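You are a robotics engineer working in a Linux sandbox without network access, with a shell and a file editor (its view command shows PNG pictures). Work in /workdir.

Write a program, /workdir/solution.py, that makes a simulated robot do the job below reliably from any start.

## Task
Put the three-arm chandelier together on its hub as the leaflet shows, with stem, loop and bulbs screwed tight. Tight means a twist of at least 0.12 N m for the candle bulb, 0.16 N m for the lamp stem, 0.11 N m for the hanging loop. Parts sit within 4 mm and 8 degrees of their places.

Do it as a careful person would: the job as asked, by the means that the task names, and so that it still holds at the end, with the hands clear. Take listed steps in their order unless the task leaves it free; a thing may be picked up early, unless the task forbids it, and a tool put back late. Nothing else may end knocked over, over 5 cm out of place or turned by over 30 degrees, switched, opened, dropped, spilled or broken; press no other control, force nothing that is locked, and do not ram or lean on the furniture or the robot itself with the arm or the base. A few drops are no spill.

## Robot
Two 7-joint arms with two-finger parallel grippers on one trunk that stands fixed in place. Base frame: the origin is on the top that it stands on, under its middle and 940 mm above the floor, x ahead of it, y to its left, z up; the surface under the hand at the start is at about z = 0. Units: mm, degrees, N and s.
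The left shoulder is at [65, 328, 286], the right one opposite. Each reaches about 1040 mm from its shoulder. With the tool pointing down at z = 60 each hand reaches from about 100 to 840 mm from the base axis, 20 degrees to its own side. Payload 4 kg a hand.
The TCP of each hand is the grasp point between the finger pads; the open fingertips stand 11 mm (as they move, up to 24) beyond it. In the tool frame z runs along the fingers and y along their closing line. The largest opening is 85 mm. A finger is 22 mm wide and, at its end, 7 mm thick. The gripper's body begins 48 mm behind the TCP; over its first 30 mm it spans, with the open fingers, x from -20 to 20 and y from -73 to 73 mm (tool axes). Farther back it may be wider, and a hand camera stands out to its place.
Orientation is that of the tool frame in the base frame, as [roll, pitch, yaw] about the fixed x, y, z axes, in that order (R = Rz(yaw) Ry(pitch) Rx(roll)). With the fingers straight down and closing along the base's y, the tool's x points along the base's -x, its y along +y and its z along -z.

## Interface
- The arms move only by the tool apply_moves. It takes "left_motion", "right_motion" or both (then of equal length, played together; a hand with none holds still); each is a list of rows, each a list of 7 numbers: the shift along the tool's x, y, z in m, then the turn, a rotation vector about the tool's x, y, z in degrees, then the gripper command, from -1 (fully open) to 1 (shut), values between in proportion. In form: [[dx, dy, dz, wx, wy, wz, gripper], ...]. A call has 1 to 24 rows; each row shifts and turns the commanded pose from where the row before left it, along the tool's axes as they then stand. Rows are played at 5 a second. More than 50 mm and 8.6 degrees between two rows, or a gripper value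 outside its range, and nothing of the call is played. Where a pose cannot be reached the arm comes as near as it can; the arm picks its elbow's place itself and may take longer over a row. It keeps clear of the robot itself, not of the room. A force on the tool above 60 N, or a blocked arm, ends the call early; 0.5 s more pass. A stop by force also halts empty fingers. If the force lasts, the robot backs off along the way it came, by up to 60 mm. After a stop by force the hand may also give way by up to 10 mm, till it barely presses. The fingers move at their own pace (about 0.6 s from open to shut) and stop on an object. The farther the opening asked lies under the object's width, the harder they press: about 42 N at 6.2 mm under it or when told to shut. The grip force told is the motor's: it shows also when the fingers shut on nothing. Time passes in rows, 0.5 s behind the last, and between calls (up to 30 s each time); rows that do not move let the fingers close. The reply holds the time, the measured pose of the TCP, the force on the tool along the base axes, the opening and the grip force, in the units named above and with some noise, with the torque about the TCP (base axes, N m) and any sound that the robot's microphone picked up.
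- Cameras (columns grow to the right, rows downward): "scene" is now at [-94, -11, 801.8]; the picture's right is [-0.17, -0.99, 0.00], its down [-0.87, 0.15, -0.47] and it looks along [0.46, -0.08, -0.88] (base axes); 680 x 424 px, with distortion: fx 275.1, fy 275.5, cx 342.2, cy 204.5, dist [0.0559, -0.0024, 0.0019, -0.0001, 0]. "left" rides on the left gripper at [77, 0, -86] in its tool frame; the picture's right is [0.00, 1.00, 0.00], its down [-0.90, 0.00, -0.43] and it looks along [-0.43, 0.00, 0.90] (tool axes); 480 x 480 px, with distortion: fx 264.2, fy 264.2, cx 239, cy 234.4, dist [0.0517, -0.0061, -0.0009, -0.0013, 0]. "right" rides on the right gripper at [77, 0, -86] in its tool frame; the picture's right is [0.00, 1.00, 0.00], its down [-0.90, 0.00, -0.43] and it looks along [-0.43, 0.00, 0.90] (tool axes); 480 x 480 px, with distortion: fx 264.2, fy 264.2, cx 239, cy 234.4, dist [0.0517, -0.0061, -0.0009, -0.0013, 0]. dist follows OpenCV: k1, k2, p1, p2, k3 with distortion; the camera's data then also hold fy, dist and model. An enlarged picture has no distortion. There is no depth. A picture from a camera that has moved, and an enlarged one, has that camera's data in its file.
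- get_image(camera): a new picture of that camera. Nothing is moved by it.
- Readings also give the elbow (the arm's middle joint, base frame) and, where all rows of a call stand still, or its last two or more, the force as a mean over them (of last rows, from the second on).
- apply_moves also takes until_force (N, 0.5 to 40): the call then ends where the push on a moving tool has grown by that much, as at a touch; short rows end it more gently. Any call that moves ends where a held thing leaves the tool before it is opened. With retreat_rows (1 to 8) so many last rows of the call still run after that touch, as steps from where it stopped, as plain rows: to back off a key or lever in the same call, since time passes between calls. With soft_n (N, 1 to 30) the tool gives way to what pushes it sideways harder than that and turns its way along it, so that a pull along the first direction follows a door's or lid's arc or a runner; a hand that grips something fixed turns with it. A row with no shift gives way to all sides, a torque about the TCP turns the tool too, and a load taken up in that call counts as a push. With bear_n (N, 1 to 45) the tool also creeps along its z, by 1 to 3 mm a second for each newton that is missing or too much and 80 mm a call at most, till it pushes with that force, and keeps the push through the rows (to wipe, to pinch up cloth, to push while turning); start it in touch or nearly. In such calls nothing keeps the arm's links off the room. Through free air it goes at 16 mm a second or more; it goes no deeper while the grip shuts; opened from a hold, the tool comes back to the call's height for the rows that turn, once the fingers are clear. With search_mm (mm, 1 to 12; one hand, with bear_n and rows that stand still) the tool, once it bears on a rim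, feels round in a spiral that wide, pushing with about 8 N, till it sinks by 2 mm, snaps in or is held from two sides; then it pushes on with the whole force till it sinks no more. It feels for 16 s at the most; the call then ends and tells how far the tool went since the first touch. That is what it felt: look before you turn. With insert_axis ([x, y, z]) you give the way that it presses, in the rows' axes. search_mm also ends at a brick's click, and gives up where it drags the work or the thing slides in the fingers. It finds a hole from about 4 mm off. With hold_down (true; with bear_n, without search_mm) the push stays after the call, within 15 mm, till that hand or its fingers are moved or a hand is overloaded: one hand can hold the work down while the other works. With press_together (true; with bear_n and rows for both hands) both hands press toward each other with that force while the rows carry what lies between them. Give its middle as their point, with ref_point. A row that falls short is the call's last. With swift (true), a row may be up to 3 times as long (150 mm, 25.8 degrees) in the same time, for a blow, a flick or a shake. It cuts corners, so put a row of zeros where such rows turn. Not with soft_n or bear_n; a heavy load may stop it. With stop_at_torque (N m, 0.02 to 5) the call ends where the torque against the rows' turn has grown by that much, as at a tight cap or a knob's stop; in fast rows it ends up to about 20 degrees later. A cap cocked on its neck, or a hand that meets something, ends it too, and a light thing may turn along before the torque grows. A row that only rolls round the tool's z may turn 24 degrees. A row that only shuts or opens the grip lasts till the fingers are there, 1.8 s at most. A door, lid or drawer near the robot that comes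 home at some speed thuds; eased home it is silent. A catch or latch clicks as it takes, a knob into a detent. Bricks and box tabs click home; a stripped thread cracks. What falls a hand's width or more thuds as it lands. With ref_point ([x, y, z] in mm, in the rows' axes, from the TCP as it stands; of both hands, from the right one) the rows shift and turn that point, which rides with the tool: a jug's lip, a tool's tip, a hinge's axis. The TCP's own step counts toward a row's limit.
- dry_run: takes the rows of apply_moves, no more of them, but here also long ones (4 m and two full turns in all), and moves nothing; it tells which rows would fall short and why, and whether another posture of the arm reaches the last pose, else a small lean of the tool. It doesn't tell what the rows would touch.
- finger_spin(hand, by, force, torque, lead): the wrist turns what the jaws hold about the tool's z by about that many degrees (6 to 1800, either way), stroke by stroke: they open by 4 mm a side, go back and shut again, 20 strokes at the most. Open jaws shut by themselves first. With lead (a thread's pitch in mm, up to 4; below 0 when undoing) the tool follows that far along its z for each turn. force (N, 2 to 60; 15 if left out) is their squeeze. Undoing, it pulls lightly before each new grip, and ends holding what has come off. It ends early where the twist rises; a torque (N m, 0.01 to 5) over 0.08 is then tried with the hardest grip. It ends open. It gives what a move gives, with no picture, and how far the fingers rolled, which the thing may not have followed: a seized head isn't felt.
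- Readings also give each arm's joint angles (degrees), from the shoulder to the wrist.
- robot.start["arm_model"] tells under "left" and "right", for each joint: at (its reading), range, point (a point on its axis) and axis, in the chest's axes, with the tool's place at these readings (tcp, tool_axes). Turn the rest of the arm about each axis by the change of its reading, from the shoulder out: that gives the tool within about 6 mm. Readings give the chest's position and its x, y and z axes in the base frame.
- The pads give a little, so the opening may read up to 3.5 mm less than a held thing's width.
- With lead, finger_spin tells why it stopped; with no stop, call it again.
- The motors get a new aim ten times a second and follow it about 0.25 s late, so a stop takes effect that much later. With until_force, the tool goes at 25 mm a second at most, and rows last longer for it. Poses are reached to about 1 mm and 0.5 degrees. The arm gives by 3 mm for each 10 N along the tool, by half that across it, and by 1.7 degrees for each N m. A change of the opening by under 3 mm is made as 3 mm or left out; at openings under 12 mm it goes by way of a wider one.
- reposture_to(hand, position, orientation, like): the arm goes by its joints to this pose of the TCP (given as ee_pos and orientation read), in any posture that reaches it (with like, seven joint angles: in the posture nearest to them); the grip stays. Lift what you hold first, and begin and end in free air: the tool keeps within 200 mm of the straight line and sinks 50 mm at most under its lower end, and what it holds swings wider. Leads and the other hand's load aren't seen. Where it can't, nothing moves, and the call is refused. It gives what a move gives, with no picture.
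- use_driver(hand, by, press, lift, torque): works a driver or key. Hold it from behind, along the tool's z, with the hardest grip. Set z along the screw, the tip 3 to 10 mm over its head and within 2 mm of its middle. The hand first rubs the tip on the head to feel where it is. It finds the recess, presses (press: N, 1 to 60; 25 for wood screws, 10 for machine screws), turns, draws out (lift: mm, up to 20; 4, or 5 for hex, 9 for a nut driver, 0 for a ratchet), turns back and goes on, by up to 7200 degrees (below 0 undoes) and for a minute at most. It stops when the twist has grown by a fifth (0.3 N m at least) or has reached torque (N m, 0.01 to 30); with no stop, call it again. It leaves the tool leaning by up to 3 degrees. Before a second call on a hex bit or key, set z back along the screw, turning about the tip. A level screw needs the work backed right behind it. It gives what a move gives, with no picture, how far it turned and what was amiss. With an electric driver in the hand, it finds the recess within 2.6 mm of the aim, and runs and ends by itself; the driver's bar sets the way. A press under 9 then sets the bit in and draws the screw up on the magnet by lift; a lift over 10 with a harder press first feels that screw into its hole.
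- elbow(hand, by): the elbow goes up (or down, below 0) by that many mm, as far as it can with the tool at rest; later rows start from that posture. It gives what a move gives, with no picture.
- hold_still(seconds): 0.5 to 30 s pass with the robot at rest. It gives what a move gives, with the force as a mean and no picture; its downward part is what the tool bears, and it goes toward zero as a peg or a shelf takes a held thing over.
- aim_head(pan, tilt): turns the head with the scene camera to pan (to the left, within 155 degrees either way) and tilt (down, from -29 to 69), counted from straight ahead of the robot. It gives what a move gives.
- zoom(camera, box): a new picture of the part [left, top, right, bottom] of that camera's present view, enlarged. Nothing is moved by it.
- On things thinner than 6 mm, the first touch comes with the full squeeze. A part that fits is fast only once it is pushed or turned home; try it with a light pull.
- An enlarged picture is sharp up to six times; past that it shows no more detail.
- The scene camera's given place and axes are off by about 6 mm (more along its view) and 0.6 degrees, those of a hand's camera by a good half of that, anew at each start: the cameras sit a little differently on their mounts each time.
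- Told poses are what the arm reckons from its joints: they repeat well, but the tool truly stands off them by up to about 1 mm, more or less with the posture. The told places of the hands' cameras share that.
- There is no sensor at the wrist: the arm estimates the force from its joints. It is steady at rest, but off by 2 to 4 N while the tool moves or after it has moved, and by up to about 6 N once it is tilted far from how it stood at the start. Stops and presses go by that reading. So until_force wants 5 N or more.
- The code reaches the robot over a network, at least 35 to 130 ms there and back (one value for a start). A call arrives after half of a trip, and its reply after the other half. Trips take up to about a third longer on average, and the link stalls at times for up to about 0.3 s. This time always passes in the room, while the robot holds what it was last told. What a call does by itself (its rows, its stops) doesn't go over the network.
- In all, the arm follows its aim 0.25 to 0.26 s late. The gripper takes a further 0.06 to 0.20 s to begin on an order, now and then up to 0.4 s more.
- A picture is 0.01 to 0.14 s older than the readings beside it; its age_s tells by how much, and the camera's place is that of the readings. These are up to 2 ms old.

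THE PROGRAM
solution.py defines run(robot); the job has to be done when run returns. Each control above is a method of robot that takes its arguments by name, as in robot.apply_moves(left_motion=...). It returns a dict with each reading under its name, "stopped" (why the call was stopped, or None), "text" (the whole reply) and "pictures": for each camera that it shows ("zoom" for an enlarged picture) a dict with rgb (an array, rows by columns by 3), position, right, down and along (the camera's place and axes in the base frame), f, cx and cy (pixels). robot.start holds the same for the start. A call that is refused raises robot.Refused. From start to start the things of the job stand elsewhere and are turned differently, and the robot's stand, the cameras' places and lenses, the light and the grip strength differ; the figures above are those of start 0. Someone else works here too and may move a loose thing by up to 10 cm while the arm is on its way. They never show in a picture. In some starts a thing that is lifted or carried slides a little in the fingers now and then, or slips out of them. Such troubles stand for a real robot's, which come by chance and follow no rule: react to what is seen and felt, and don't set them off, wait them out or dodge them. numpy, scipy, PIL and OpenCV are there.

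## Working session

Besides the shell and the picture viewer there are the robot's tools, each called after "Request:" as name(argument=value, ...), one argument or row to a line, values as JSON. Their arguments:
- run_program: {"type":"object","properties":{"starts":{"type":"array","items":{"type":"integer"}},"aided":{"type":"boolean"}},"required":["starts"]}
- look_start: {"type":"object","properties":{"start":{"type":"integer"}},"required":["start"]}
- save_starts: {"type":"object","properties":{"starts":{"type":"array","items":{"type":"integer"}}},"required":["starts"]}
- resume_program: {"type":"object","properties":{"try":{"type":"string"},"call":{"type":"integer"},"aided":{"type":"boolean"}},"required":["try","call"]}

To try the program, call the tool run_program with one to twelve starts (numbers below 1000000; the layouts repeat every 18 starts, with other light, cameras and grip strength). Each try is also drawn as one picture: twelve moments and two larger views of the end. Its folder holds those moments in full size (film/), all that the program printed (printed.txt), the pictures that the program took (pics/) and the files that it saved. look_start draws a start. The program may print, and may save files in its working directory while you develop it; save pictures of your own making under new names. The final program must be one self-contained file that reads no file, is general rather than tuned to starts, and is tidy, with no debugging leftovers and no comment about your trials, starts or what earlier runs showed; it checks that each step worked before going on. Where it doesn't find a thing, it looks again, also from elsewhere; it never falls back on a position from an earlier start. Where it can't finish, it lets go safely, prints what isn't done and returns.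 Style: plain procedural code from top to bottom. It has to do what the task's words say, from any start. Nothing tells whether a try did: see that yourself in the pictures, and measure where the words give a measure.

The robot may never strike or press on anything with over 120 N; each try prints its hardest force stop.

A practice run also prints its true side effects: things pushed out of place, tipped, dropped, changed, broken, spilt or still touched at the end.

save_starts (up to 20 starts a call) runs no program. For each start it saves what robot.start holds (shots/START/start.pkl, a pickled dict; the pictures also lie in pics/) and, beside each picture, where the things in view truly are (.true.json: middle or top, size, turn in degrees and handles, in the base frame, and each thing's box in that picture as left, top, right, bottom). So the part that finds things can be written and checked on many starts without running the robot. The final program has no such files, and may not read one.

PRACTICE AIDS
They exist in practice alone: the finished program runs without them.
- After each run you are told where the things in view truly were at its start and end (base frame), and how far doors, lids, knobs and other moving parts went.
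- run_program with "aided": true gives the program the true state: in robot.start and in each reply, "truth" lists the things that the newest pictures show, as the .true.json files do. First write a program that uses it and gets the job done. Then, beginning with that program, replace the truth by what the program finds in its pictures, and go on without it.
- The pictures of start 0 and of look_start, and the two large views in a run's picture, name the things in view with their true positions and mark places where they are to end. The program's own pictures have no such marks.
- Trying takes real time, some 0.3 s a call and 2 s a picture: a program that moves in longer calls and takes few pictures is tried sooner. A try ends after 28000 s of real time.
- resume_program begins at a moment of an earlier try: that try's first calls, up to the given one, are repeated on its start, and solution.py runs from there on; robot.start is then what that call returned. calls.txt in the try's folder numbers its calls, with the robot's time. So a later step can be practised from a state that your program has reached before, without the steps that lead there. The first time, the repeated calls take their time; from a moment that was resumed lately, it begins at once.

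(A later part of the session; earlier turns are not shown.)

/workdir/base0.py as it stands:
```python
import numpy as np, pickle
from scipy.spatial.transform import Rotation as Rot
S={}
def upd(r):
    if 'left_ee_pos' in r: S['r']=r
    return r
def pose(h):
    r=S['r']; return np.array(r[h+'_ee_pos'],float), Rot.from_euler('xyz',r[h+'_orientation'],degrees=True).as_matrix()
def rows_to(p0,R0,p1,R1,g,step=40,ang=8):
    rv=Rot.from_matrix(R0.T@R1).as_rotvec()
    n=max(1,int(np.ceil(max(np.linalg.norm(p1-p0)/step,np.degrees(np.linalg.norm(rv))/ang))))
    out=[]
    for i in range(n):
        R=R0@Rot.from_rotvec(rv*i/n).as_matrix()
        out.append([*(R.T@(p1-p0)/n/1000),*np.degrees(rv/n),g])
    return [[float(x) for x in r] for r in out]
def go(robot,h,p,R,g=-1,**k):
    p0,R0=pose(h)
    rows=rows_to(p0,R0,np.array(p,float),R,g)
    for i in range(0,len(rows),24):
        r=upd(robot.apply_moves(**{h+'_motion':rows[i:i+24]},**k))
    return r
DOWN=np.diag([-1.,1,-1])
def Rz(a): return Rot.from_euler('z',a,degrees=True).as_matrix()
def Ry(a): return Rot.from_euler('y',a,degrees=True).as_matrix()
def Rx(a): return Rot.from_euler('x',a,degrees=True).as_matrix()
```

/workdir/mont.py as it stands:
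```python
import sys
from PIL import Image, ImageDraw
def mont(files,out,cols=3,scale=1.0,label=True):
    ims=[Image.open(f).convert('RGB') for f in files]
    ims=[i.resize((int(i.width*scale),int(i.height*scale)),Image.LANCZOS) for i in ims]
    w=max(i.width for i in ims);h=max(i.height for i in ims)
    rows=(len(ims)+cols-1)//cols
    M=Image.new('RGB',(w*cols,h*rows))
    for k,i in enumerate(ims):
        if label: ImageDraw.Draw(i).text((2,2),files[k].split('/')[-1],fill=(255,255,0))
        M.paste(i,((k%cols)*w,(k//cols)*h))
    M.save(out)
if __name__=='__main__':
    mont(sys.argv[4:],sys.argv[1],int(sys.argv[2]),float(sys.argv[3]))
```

View /workdir/tmp/m.png

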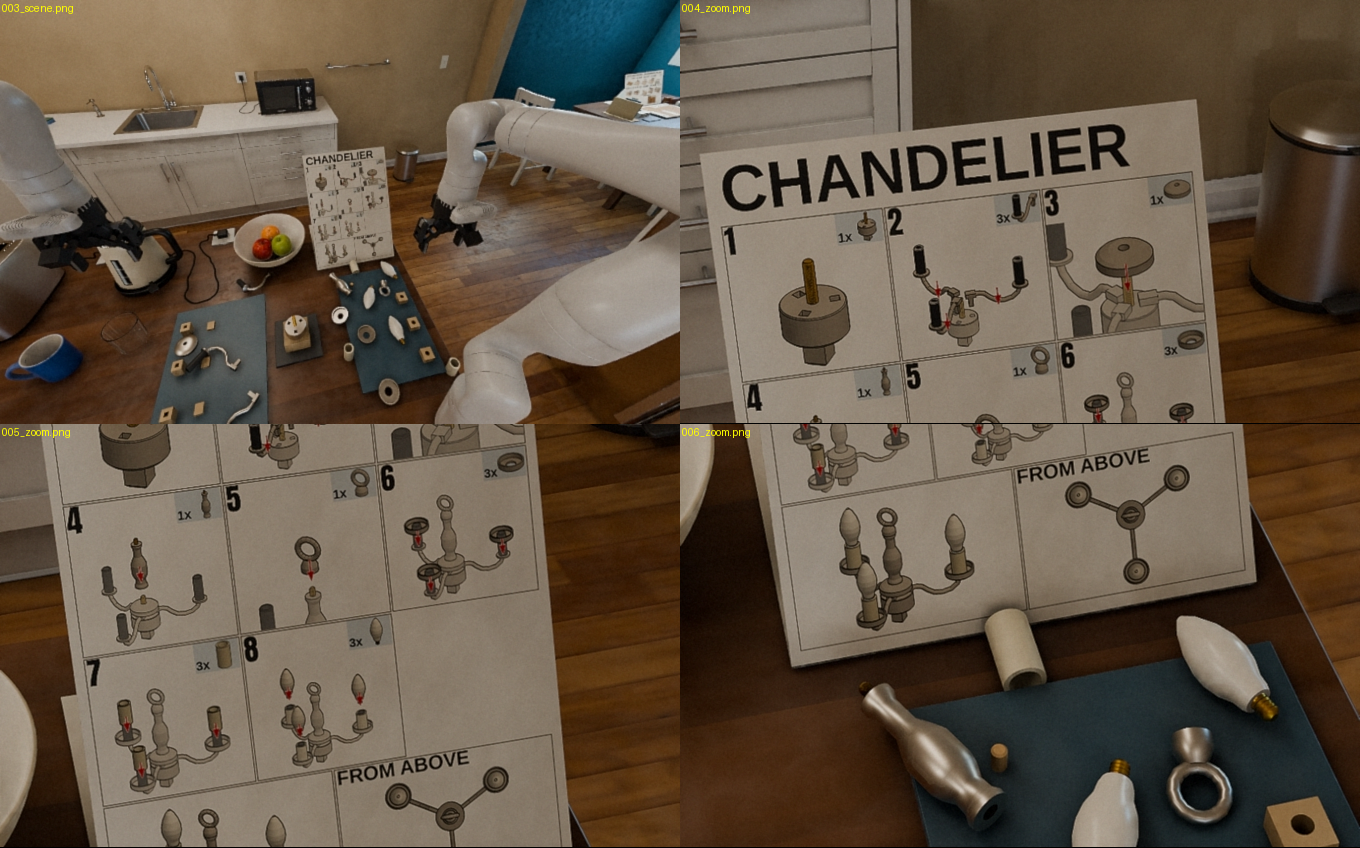

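View /workdir/tmp/m2.png

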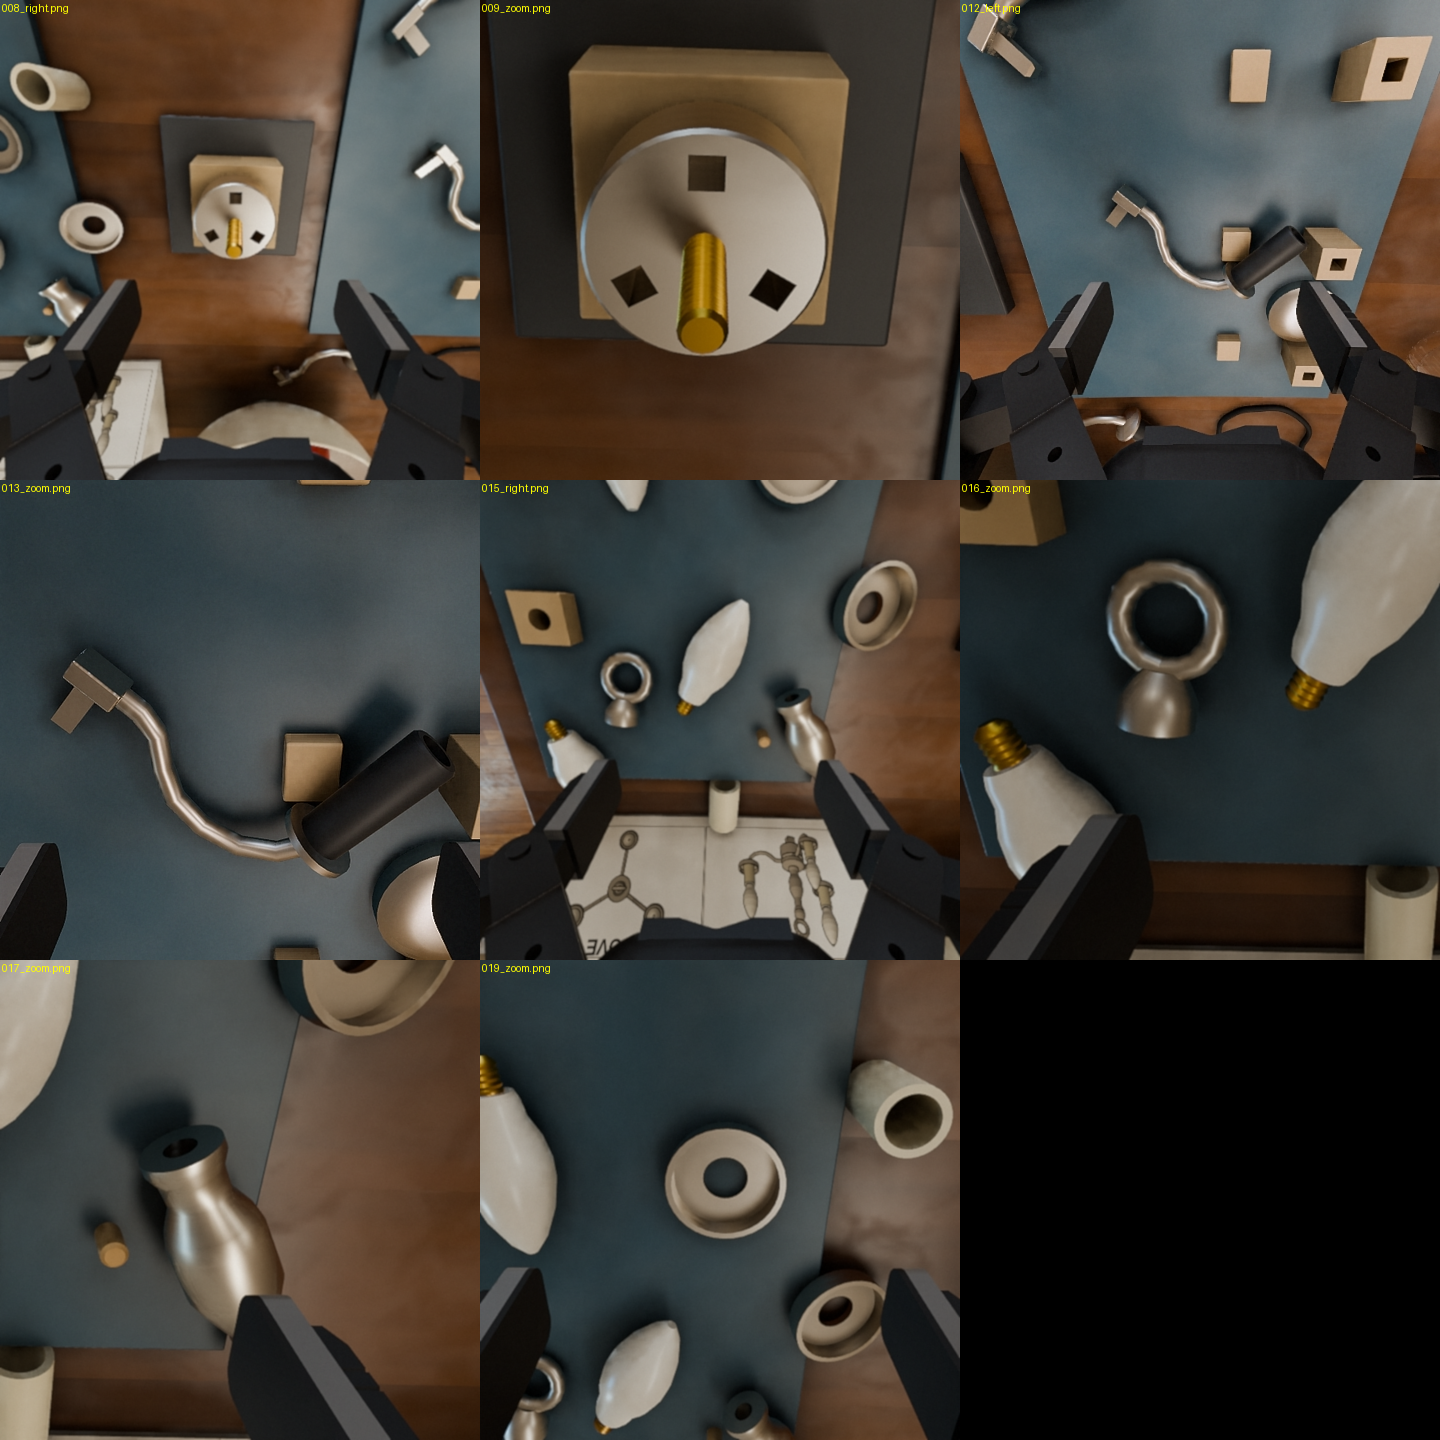

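```bash
cd /workdir; python3 - <<'E'
import json
for s in range(8):
    seen={}
    for c in ('scene','left','right'):
        for t in json.load(open(f'shots/{s}/pics/000_{c}.true.json'))['things']:
            seen[(t['name'],tuple(t['centre']))]=t
    print('start',s,len(seen))
    for k,t in sorted(seen.items()):
        print('  %-14s'%t['name'],[int(x) for x in t['centre']],[int(x) for x in t['size']],int(t['yaw']),t['tilt'],{a:b for a,b in t.items() if a not in('name','centre','size','yaw','tilt','foot_top_z','box')} or '')
E
```

```text
start 0 16
  candle bulb    [297, -286, 26] [35, 35, 86] 93 90 
  candle bulb    [420, -244, 26] [35, 35, 86] -120 90 
  candle bulb    [504, -347, 26] [35, 35, 86] -72 90 
  candle sleeve  [171, -390, 23] [27, 27, 46] -168 0 
  candle sleeve  [274, -131, 23] [27, 27, 46] 148 0 
  candle sleeve  [557, -233, 13] [27, 27, 46] -92 90 
  drip cup       [163, -206, 12] [52, 52, 13] 111 15 
  drip cup       [310, -196, 15] [52, 52, 13] -92 0 
  drip cup       [389, -137, 12] [52, 52, 13] 137 15 
  hanging loop   [441, -306, 17] [40, 24, 53] -101 101 
  hub cover      [421, 309, 17] [58, 58, 16] -9 0 
  lamp arm       [188, 143, 14] [120, 30, 86] 137 96 
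  lamp arm       [343, 225, 23] [120, 30, 86] 49 80 
  lamp arm       [601, 117, 10] [120, 30, 86] 123 96 
  lamp hub       [357, 2, 73] [58, 58, 98] -92 0 
  lamp stem      [497, -161, 25] [32, 32, 112] 115 90 
start 1 16
  candle bulb    [133, -281, 17] [35, 35, 86] 173 90 
  candle bulb    [307, -381, 26] [35, 35, 86] -31 90 
  candle bulb    [505, -371, 26] [35, 35, 86] -136 90 
  candle sleeve  [163, -262, 23] [27, 27, 46] -42 0 
  candle sleeve  [363, -387, 32] [27, 27, 46] 177 0 
  candle sleeve  [460, -444, 32] [27, 27, 46] -3 0 
  drip cup       [228, -260, 15] [52, 52, 13] -79 0 
  drip cup       [408, -251, 15] [52, 52, 13] 51 0 
  hanging loop   [438, -361, 17] [40, 24, 53] 77 101 
  hub cover      [333, 84, 17] [58, 58, 16] 174 0 
  lamp arm       [158, 104, 17] [120, 30, 86] 122 106 
  lamp arm       [276, 214, 36] [120, 30, 86] -170 96 
  lamp arm       [423, -35, 16] [120, 30, 86] 16 96 
  lamp hub       [357, -98, 73] [58, 58, 98] -92 0 
  lamp leaflet   [709, -355, 184] [300, 253, 369] -92 0 
  lamp stem      [502, -453, 25] [32, 32, 112] 120 90 
start 2 16
  candle bulb    [250, -359, 26] [35, 35, 86] 144 90 
  candle bulb    [305, -344, 56] [35, 35, 86] -92 0 
  candle bulb    [512, -230, 26] [35, 35, 86] -100 90 
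  candle sleeve  [299, -130, 23] [27, 27, 46] -123 0 
  candle sleeve  [336, -213, 32] [27, 27, 46] 46 0 
  candle sleeve  [407, -242, 32] [27, 27, 46] -43 0 
  drip cup       [161, -134, 11] [52, 52, 13] 118 13 
  drip cup       [248, -245, 15] [52, 52, 13] 6 0 
  drip cup       [481, -157, 15] [52, 52, 13] -169 0 
  hanging loop   [367, -387, 13] [40, 24, 53] 130 88 
  hub cover      [215, 124, 17] [58, 58, 16] 25 0 
  lamp arm       [179, 266, 21] [120, 30, 86] -131 106 
  lamp arm       [397, 215, 23] [120, 30, 86] -130 96 
  lamp arm       [550, 248, 11] [120, 30, 86] 99 90 
  lamp hub       [357, 2, 73] [58, 58, 98] -92 0 
  lamp stem      [467, -367, 25] [32, 32, 112] -179 90 
start 3 16
  candle bulb    [253, -228, 26] [35, 35, 86] 27 90 
  candle bulb    [306, -325, 26] [35, 35, 86] -155 90 
  candle bulb    [401, -359, 26] [35, 35, 86] -141 90 
  candle sleeve  [335, -240, 32] [27, 27, 46] 49 0 
  candle sleeve  [498, -235, 32] [27, 27, 46] -84 0 
  candle sleeve  [541, -321, 23] [27, 27, 46] 159 0 
  drip cup       [178, -146, 15] [52, 52, 13] -102 0 
  drip cup       [296, -133, 15] [52, 52, 13] -164 0 
  drip cup       [449, -174, 15] [52, 52, 13] 163 0 
  hanging loop   [416, -298, 17] [40, 24, 53] 47 101 
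  hub cover      [211, 260, 17] [58, 58, 16] -4 0 
  lamp arm       [284, 260, 19] [120, 30, 86] 70 96 
  lamp arm       [374, 324, 22] [120, 30, 86] -83 89 
  lamp arm       [460, -9, 16] [120, 30, 86] 39 96 
  lamp hub       [357, 2, 73] [58, 58, 98] -92 0 
  lamp stem      [229, -317, 24] [32, 32, 112] -30 90 
start 4 16
  candle bulb    [278, -293, 26] [35, 35, 86] -42 90 
  candle bulb    [342, -218, 26] [35, 35, 86] 17 90 
  candle bulb    [378, -401, 17] [35, 35, 86] -79 90 
  candle sleeve  [158, -275, 23] [27, 27, 46] 66 0 
  candle sleeve  [336, -103, 13] [27, 27, 46] -4 90 
  candle sleeve  [498, -155, 32] [27, 27, 46] -21 0 
  drip cup       [216, -141, 15] [52, 52, 13] 174 22 
  drip cup       [436, -351, 15] [52, 52, 13] -65 0 
  drip cup       [538, -283, 14] [52, 52, 13] -180 19 
  hanging loop   [335, -317, 17] [40, 24, 53] 51 101 
  hub cover      [271, 119, 17] [58, 58, 16] 10 0 
  lamp arm       [355, 410, 10] [120, 30, 86] -20 96 
  lamp arm       [365, 170, 19] [120, 30, 86] -169 96 
  lamp arm       [545, 174, 15] [120, 30, 86] 177 96 
  lamp hub       [357, 2, 73] [58, 58, 98] -92 0 
  lamp stem      [533, -212, 25] [32, 32, 112] -42 76 
start 5 16
  candle bulb    [160, -139, 17] [35, 35, 86] -164 90 
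  candle bulb    [427, -352, 26] [35, 35, 86] -173 90 
  candle bulb    [547, -304, 17] [35, 35, 86] 155 90 
  candle sleeve  [239, -152, 32] [27, 27, 46] -90 0 
  candle sleeve  [365, -364, 32] [27, 27, 46] -31 0 
  candle sleeve  [528, -222, 32] [27, 27, 46] 106 0 
  drip cup       [244, -272, 15] [52, 52, 13] -68 0 
  drip cup       [305, -172, 15] [52, 52, 13] -65 0 
  drip cup       [385, -141, 13] [52, 52, 13] 169 18 
  hanging loop   [272, -364, 17] [40, 24, 53] -135 101 
  hub cover      [383, 146, 17] [58, 58, 16] 75 0 
  lamp arm       [171, 186, 13] [120, 30, 86] 64 106 
  lamp arm       [371, 300, 60] [120, 30, 86] -90 2 
  lamp arm       [484, 358, 18] [120, 30, 86] 140 103 
  lamp hub       [357, 2, 73] [58, 58, 98] -92 0 
  lamp stem      [445, -241, 25] [32, 32, 112] 150 90 
start 6 16
  candle bulb    [255, -307, 26] [35, 35, 86] 36 90 
  candle bulb    [340, -348, 34] [35, 35, 86] -32 61 
  candle bulb    [467, -410, 17] [35, 35, 86] -27 76 
  candle sleeve  [177, -274, 32] [27, 27, 46] 8 0 
  candle sleeve  [242, -366, 32] [27, 27, 46] -80 0 
  candle sleeve  [242, -219, 32] [27, 27, 46] -105 0 
  drip cup       [167, -127, 11] [52, 52, 13] 89 13 
  drip cup       [310, -196, 15] [52, 52, 13] -92 0 
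  drip cup       [477, -299, 15] [52, 52, 13] -157 0 
  hanging loop   [514, -220, 17] [40, 24, 53] 147 101 
  hub cover      [211, 125, 15] [58, 58, 16] 166 15 
  lamp arm       [148, 390, 10] [120, 30, 86] 42 96 
  lamp arm       [365, 342, 23] [120, 30, 86] 46 98 
  lamp arm       [374, 125, 17] [120, 30, 86] -175 106 
  lamp hub       [357, 2, 73] [58, 58, 98] -92 0 
  lamp stem      [446, -179, 25] [32, 32, 112] 29 90 
start 7 16
  candle bulb    [136, -253, 17] [35, 35, 86] 132 90 
  candle bulb    [466, -312, 26] [35, 35, 86] 122 90 
  candle bulb    [516, -123, 17] [35, 35, 86] 152 89 
  candle sleeve  [393, -275, 32] [27, 27, 46] 131 0 
  candle sleeve  [472, -111, 13] [27, 27, 46] -178 90 
  candle sleeve  [556, -255, 13] [27, 27, 46] -92 90 
  drip cup       [219, -153, 15] [52, 52, 13] 93 0 
  drip cup       [335, -266, 15] [52, 52, 13] -179 0 
  drip cup       [399, -143, 14] [52, 52, 13] 97 19 
  hanging loop   [530, -311, 13] [40, 24, 53] -134 88 
  hub cover      [201, 214, 17] [58, 58, 16] 96 0 
  lamp arm       [137, 365, 13] [120, 30, 86] -63 106 
  lamp arm       [323, 224, 19] [120, 30, 86] -10 96 
  lamp arm       [439, 175, 19] [120, 30, 86] 58 96 
  lamp hub       [357, 2, 73] [58, 58, 98] -92 0 
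  lamp stem      [349, -397, 17] [32, 32, 112] -94 86 
```

Request:
save_starts(
  starts=[8,9,10,11,12,13,18,19,36,37],
)

```text
shots/8: start.pkl, pics/000_scene.true.json, pics/000_right.true.json, pics/000_left.true.json
shots/9: start.pkl, pics/000_scene.true.json, pics/000_right.true.json, pics/000_left.true.json
shots/10: start.pkl, pics/000_scene.true.json, pics/000_right.true.json, pics/000_left.true.json
shots/11: start.pkl, pics/000_scene.true.json, pics/000_right.true.json, pics/000_left.true.json
shots/12: start.pkl, pics/000_scene.true.json, pics/000_right.true.json, pics/000_left.true.json
shots/13: start.pkl, pics/000_scene.true.json, pics/000_right.true.json, pics/000_left.true.json
shots/18: start.pkl, pics/000_scene.true.json, pics/000_right.true.json, pics/000_left.true.json
shots/19: start.pkl, pics/000_scene.true.json, pics/000_right.true.json, pics/000_left.true.json
shots/36: start.pkl, pics/000_scene.true.json, pics/000_right.true.json, pics/000_left.true.json
shots/37: start.pkl, pics/000_scene.true.json, pics/000_right.true.json, pics/000_left.true.json
```

```bash
cd /workdir; python3 - <<'E'
import json,pickle
from PIL import Image
for s in [8,9,10,11,12,13,18,19,36,37]:
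    seen={}
    d=pickle.load(open(f'/workdir/shots/{s}/start.pkl','rb'))
    Image.fromarray(d['pictures']['scene']['rgb']).save(f'/workdir/tmp/t{s:02d}.png')
    for c in ('scene','left','right'):
        for t in json.load(open(f'shots/{s}/pics/000_{c}.true.json'))['things']:
            seen[(t['name'],tuple(t['centre']))]=t
    print('start',s,len(seen),d['left_ee_pos'],d['right_ee_pos'])
    last=None
    for k,t in sorted(seen.items()):
        if t['name']!=last: print('\n  %-14s'%t['name'],[int(x) for x in t['size']],end=' ')
        last=t['name']
        print([int(x) for x in t['centre']],int(t['yaw']),t['tilt'],end='; ')
    print()
E
python3 mont.py tmp/m.png 2 1 tmp/t0?.png tmp/t1[0-38].png tmp/t36.png
```

```text
start 8 16 [421.4, 183.3, 344.3] [424.0, -177.3, 327.1]

  candle bulb    [35, 35, 86] [148, -401, 18] 108 97; [304, -385, 26] 87 90; [429, -515, 17] -61 90; 
  candle sleeve  [27, 27, 46] [241, -354, 32] 133 0; [342, -494, 23] -15 0; [526, -289, 32] 178 0; 
  drip cup       [52, 52, 13] [316, -267, 15] 139 0; [403, -253, 15] -85 0; [412, -385, 15] -142 0; 
  hanging loop   [40, 24, 53] [546, -387, 12] 99 113; 
  hub cover      [58, 58, 16] [445, 65, 17] -157 0; 
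  lamp arm       [120, 30, 86] [107, 56, 10] 81 96; [365, 186, 60] -88 1; [470, 190, 60] -88 1; 
  lamp hub       [58, 58, 98] [357, -98, 73] -92 0; 
  lamp stem      [32, 32, 112] [514, -451, 25] 45 90; 
start 9 16 [420.5, 186.2, 331.8] [355.1, -124.4, 382.6]

  candle bulb    [35, 35, 86] [249, -470, 26] 122 90; [275, -284, 26] 7 90; [397, -410, 26] 103 90; 
  candle sleeve  [27, 27, 46] [265, -383, 32] 165 0; [342, -354, 32] -24 0; 
  drip cup       [52, 52, 13] [201, -335, 15] 101 0; [398, -280, 15] -5 0; [459, -464, 15] 87 0; 
  hanging loop   [40, 24, 53] [523, -441, 16] -132 97; 
  hub cover      [58, 58, 16] [530, 18, 17] -173 0; 
  lamp arm       [120, 30, 86] [190, 202, 19] -71 99; [202, 141, 19] 121 79; [334, 108, 19] 144 96; 
  lamp arm board [265, 360, 41] [364, 138, 20] -89 0; 
  lamp hub       [58, 58, 98] [357, -98, 73] -92 0; 
  lamp stem      [32, 32, 112] [448, -194, 16] -59 90; 
start 10 16 [381.0, 256.6, 303.4] [440.2, -133.1, 334.2]

  candle bulb    [35, 35, 86] [209, -466, 52] 128 0; [219, -381, 26] -82 90; [401, -261, 26] -41 90; 
  candle sleeve  [27, 27, 46] [201, -298, 32] -71 0; [558, -318, 13] -93 90; 
  drip cup       [52, 52, 13] [227, -229, 12] -26 14; [330, -314, 15] 81 0; [410, -358, 15] 132 0; 
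  hanging loop   [40, 24, 53] [512, -415, 17] -136 101; 
  hub cover      [58, 58, 16] [404, 149, 17] -88 0; 
  lamp arm       [120, 30, 86] [110, 240, 10] -76 96; [481, 254, 19] 179 98; [583, 55, 13] 143 106; 
  lamp hub       [58, 58, 98] [357, -98, 73] -92 0; 
  lamp stem      [32, 32, 112] [442, -448, 25] -10 90; 
  tumbler        [80, 78, 92] [482, 358, 46] -92 0; 
start 11 16 [379.8, 258.9, 386.8] [453.4, -74.7, 367.9]

  candle bulb    [35, 35, 86] [173, -351, 26] 159 90; [294, -113, 17] 176 87; [397, -296, 27] 138 98; 
  candle sleeve  [27, 27, 46] [202, -269, 32] 55 0; [314, -379, 32] -50 0; [482, -380, 32] -90 0; 
  drip cup       [52, 52, 13] [219, -189, 15] -94 0; [310, -273, 15] -169 0; [380, -185, 15] 88 0; 
  hanging loop   [40, 24, 53] [527, -160, 13] 96 112; 
  hub cover      [58, 58, 16] [189, 118, 14] 140 13; 
  lamp arm       [120, 30, 86] [200, 220, 19] 105 97; [351, 110, 17] 153 102; [445, 299, 23] 96 96; 
  lamp hub       [58, 58, 98] [357, 2, 73] -92 0; 
  lamp stem      [32, 32, 112] [514, -259, 25] -131 90; 
start 12 16 [450.1, 436.8, 377.0] [369.2, -74.4, 323.7]

  candle bulb    [35, 35, 86] [265, -373, 26] 37 90; [355, -346, 26] -40 90; [439, -368, 26] -84 90; 
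  candle sleeve  [27, 27, 46] [176, -281, 32] 163 0; [270, -101, 13] 178 90; [525, -249, 32] -17 0; 
  drip cup       [52, 52, 13] [191, -138, 14] 138 21; [282, -214, 15] 15 0; [422, -178, 15] 68 0; 
  hanging loop   [40, 24, 53] [178, -368, 15] 51 99; 
  hub cover      [58, 58, 16] [193, 193, 17] 165 0; 
  lamp arm       [120, 30, 86] [352, 298, 19] 109 96; [468, 232, 19] 100 96; [598, 207, 12] 125 89; 
  lamp hub       [58, 58, 98] [357, 2, 73] -92 0; 
  lamp stem      [32, 32, 112] [528, -319, 25] -70 90; 
start 13 16 [478.0, 447.8, 367.7] [372.2, -58.0, 352.7]

  candle bulb    [35, 35, 86] [150, -363, 18] 117 97; [390, -189, 26] 109 90; [550, -208, 17] 19 90; 
  candle sleeve  [27, 27, 46] [129, -296, 13] -92 90; [453, -109, 13] -175 90; [510, -382, 32] -137 0; 
  drip cup       [52, 52, 13] [180, -130, 12] -126 15; [278, -263, 15] -101 0; [323, -149, 15] 61 0; 
  hanging loop   [40, 24, 53] [450, -341, 17] 24 101; 
  hub cover      [58, 58, 16] [505, 125, 16] -45 17; 
  lamp arm       [120, 30, 86] [245, 169, 19] 54 96; [290, 259, 23] -27 96; [373, 276, 31] -46 96; 
  lamp hub       [58, 58, 98] [357, 2, 73] -92 0; 
  lamp stem      [32, 32, 112] [287, -373, 25] 78 90; 
start 18 16 [443.0, 314.5, 300.6] [362.8, -99.4, 379.3]

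  candle bulb    [35, 35, 86] [297, -286, 26] 94 90; [420, -244, 26] -120 90; [504, -347, 26] -72 90; 
  candle sleeve  [27, 27, 46] [171, -390, 23] -168 0; [274, -131, 23] 148 0; [557, -233, 13] -92 90; 
  drip cup       [52, 52, 13] [164, -206, 12] 111 15; [310, -196, 15] -92 0; [389, -137, 12] 137 15; 
  hanging loop   [40, 24, 53] [441, -305, 17] -101 101; 
  hub cover      [58, 58, 16] [421, 310, 17] -9 0; 
  lamp arm       [120, 30, 86] [188, 143, 14] 137 96; [343, 225, 23] 49 80; [601, 117, 10] 123 96; 
  lamp stem      [32, 32, 112] [497, -161, 25] 115 90; 
  tumbler        [80, 78, 92] [482, 458, 46] -92 0; 
start 19 16 [424.0, 177.6, 358.2] [425.7, -174.3, 374.1]

  candle bulb    [35, 35, 86] [133, -281, 17] 173 90; [307, -381, 26] -31 90; [505, -371, 26] -136 90; 
  candle sleeve  [27, 27, 46] [163, -262, 23] -42 0; [363, -387, 32] 177 0; [460, -444, 32] -3 0; 
  drip cup       [52, 52, 13] [228, -260, 15] -79 0; [408, -251, 15] 51 0; 
  hanging loop   [40, 24, 53] [438, -360, 17] 77 101; 
  hub cover      [58, 58, 16] [333, 84, 17] 174 0; 
  lamp arm       [120, 30, 86] [158, 104, 17] 122 106; [276, 214, 36] -170 96; [423, -35, 16] 16 96; 
  lamp arm board [265, 360, 41] [315, 152, 20] -85 0; 
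  lamp hub       [58, 58, 98] [357, -98, 73] -92 0; 
  lamp stem      [32, 32, 112] [502, -453, 25] 120 90; 
start 36 16 [435.3, 325.4, 366.2] [455.9, -62.3, 381.9]

  candle bulb    [35, 35, 86] [297, -286, 26] 93 90; [420, -244, 26] -120 90; [504, -347, 26] -72 90; 
  candle sleeve  [27, 27, 46] [171, -390, 23] -168 0; [274, -131, 23] 148 0; [557, -233, 13] -92 90; 
  drip cup       [52, 52, 13] [163, -206, 12] 111 15; [310, -196, 15] -92 0; [389, -137, 12] 137 15; 
  hanging loop   [40, 24, 53] [441, -306, 17] -101 101; 
  hub cover      [58, 58, 16] [421, 309, 17] -9 0; 
  lamp arm       [120, 30, 86] [188, 143, 14] 137 96; [343, 225, 23] 49 80; [601, 117, 10] 123 96; 
  lamp hub       [58, 58, 98] [357, 2, 73] -92 0; 
  lamp stem      [32, 32, 112] [497, -161, 25] 115 90; 
start 37 16 [429.2, 163.2, 345.3] [422.8, -181.7, 341.1]

  candle bulb    [35, 35, 86] [133, -281, 17] 173 90; [307, -381, 26] -31 90; [505, -371, 26] -136 90; 
  candle sleeve  [27, 27, 46] [163, -262, 23] -42 0; [363, -387, 32] 177 0; [460, -444, 32] -3 0; 
  drip cup       [52, 52, 13] [228, -260, 15] -79 0; [408, -251, 15] 51 0; 
  hanging loop   [40, 24, 53] [438, -360, 17] 77 101; 
  hub cover      [58, 58, 16] [333, 84, 17] 174 0; 
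  lamp arm       [120, 30, 86] [158, 104, 17] 122 106; [276, 214, 36] -170 96; [423, -35, 16] 16 96; 
  lamp hub       [58, 58, 98] [357, -98, 73] -92 0; 
  lamp jig       [130, 130, 52] [357, -98, 26] -92 0; 
  lamp stem      [32, 32, 112] [502, -453, 25] 120 90; 
```

View /workdir/tmp/m.png

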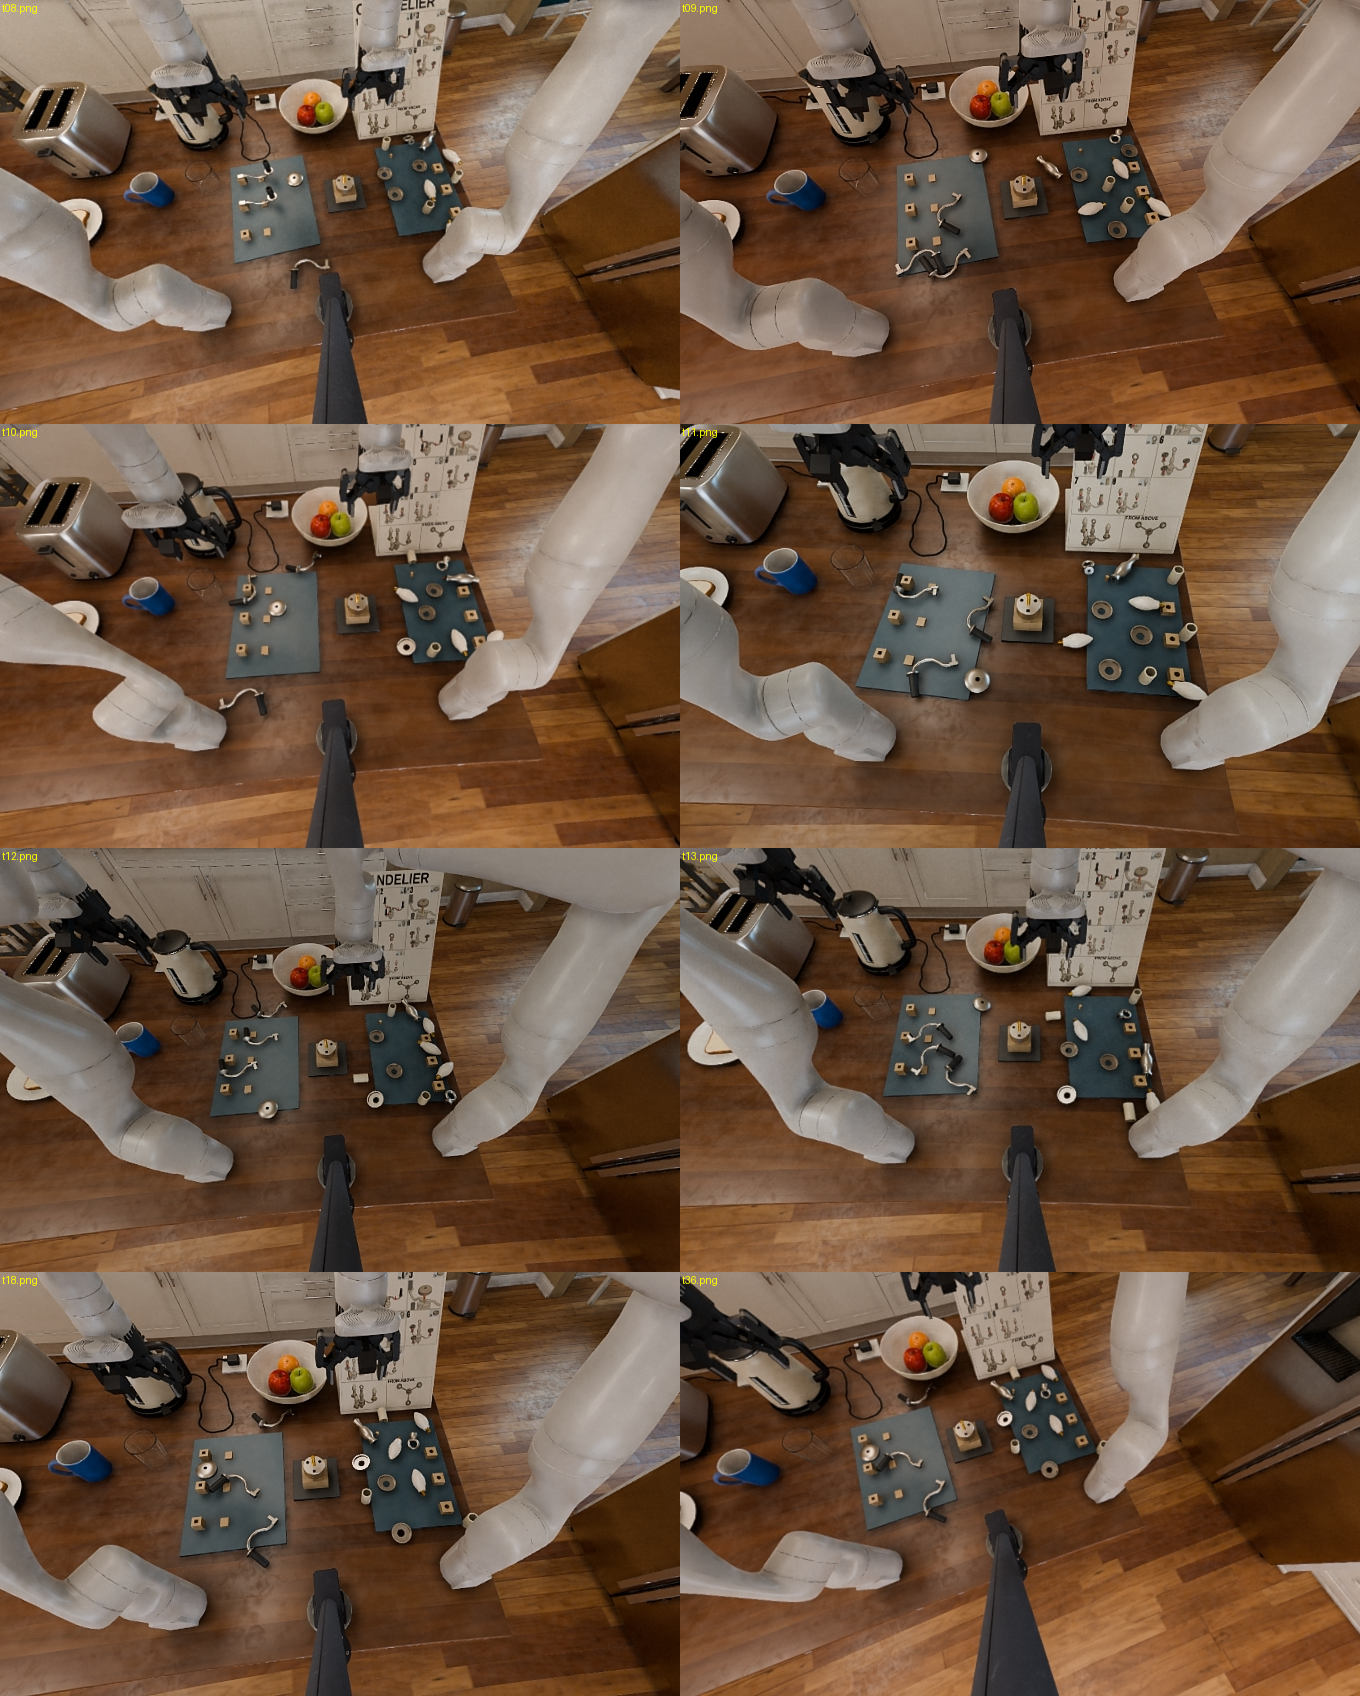

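```bash
cd /workdir; cat >> base0.py <<'E'
CAMP=np.array([77.,0,-86]); _a=np.radians(25.5)
CAMR=np.array([[0,1,0],[-np.cos(_a),0,-np.sin(_a)],[-np.sin(_a),0,np.cos(_a)]]).T
LOG=[]
def view(robot,h,target,dist,R,size,g=-1,name=''):
    target=np.array(target,float)
    c=target-R@CAMR[:,2]*dist
    go(robot,h,c-R@CAMP,R,g)
    upd(robot.hold_still(seconds=0.5))
    return shot(robot,h,target,size,name)
def shot(robot,h,target,size,name=''):
    p,R=pose(h); q=(R@CAMR).T@(np.array(target)-p-R@CAMP)
    u,v=239+264.2*q[0]/q[2],234.4+264.2*q[1]/q[2]; w=max(40,264.2*size/2/q[2])
    r=robot.zoom(camera=h,box=[int(max(0,u-w)),int(max(0,v-w)),int(min(480,u+w)),int(min(480,v+w))])
    LOG.append(dict(name=name,hand=h,pic=r['pictures']['zoom'],read={k:v for k,v in S['r'].items() if k!='pictures'},truth=r.get('truth')))
    pickle.dump(LOG,open('log.pkl','wb'))
    return r
E
cat base0.py > solution.py; cat >> solution.py <<'E'
def run(robot):
    import os,time
    t=time.time()
    print(os.getcwd(),os.cpu_count())
    upd(robot.start)
    V=Ry(25.5)@DOWN
    r=view(robot,'right',[497,-161,25],330,V,135,name='stem')
    print(r.keys())
    view(robot,'right',[420,-244,26],330,V,105,name='bulb')
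    view(robot,'right',[441,-306,17],240,V,75,name='loop')
    view(robot,'right',[557,-233,13],240,DOWN,75,name='sleeve')
    view(robot,'right',[310,-196,15],240,V,75,name='cup')
    view(robot,'right',[274,-131,46],240,V,75,name='sleeve')
    view(robot,'right',[357,2,82],240,V,80,name='hub')
    for y,z,x in ((-170,270,680),(-260,270,680),(-350,270,680),(-170,190,650),(-260,190,650),(-350,190,650),(-190,50,600)):
        view(robot,'right',[x,y,z],300,Ry(-30)@DOWN,120,name='leaf')
    go(robot,'right',[330,-380,330],DOWN)
    view(robot,'left',[421,309,17],240,V,80,name='cover')
    view(robot,'left',[343,225,23],330,V,150,name='arm')
    view(robot,'left',[188,143,14],330,V,150,name='arm')
    print(time.time()-t)
E
```

```text
(no output)
```

Request:
run_program(
  starts=[0],
  aided=true,
)

```text
start 0: the program ran to its end; ended at 55 s after 52 calls; force stops 0; side effects: none; picture: runs/005_start0/film.png
truly, at the start (base frame, mm): lamp arm middle [188.0, 143.0, 14.0], turned 137.0 degrees; drip cup middle [163.0, -206.0, 12.0], turned 111.0 degrees; candle sleeve middle [171.0, -390.0, 23.0], turned -168.0 degrees; lamp arm middle [343.0, 225.0, 23.0], turned 49.0 degrees; drip cup middle [310.0, -196.0, 15.0], turned -92.0 degrees; candle sleeve middle [274.0, -131.0, 23.0], turned 148.0 degrees; lamp arm middle [601.0, 117.0, 10.0], turned 123.0 degrees; drip cup middle [389.0, -137.0, 12.0], turned 137.0 degrees; candle sleeve middle [557.0, -233.0, 13.0], turned -92.0 degrees; hub cover middle [421.0, 309.0, 17.0], turned -9.0 degrees; candle bulb middle [420.0, -244.0, 26.0], turned -120.0 degrees; candle bulb middle [297.0, -286.0, 26.0], turned 93.0 degrees; candle bulb middle [504.0, -347.0, 26.0], turned -72.0 degrees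; lamp stem middle [497.0, -161.0, 25.0], turned 115.0 degrees; hanging loop middle [441.0, -306.0, 17.0], turned -101.0 degrees; lamp hub middle [357.0, 2.0, 73.0], turned -92.0 degrees
truly, at the end (base frame, mm): lamp arm middle [188.0, 143.0, 14.0], turned 137.0 degrees; drip cup middle [163.0, -206.0, 12.0], turned 111.0 degrees; candle sleeve middle [171.0, -390.0, 23.0], turned -168.0 degrees; lamp arm middle [343.0, 225.0, 23.0], turned 49.0 degrees; drip cup middle [310.0, -196.0, 15.0], turned -92.0 degrees; candle sleeve middle [274.0, -131.0, 23.0], turned 148.0 degrees; lamp arm middle [601.0, 117.0, 10.0], turned 123.0 degrees; drip cup middle [389.0, -137.0, 12.0], turned 137.0 degrees; candle sleeve middle [557.0, -233.0, 13.0], turned -92.0 degrees; hub cover middle [421.0, 309.0, 17.0], turned -9.0 degrees; candle bulb middle [420.0, -244.0, 26.0], turned -120.0 degrees; candle bulb middle [297.0, -286.0, 26.0], turned 93.0 degrees; candle bulb middle [504.0, -347.0, 26.0], turned -72.0 degrees; lamp stem middle [497.0, -161.0, 25.0], turned 115.0 degrees; hanging loop middle [441.0, -306.0, 17.0], turned -101.0 degrees; lamp hub middle [357.0, 2.0, 73.0], turned -92.0 degrees
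/workdir/runs/005_start0 2
dict_keys(['stopped', 'text', '4.46 times; it has an f, cx and cy of its own', 'truth', 'pictures'])
43.983864307403564
```

```bash
cd /workdir; P=runs/005_start0/pics; F=($(ls $P/*zoom.png)); echo ${#F[@]}; python3 mont.py tmp/m.png 4 1 ${F[@]:0:7} ${F[@]:14:3};  python3 - <<'E'
import pickle,numpy as np
from PIL import Image
L=pickle.load(open('/workdir/runs/005_start0/log.pkl','rb'))
a=[np.clip(l['pic']['rgb'][::-1,::-1]*1.2,0,255).astype('u1') for l in L if l['name']=='leaf']
Image.fromarray(np.vstack([np.hstack(a[:3]),np.hstack(a[3:6])])).save('/workdir/tmp/m2.png')
E
```

```text
17
```

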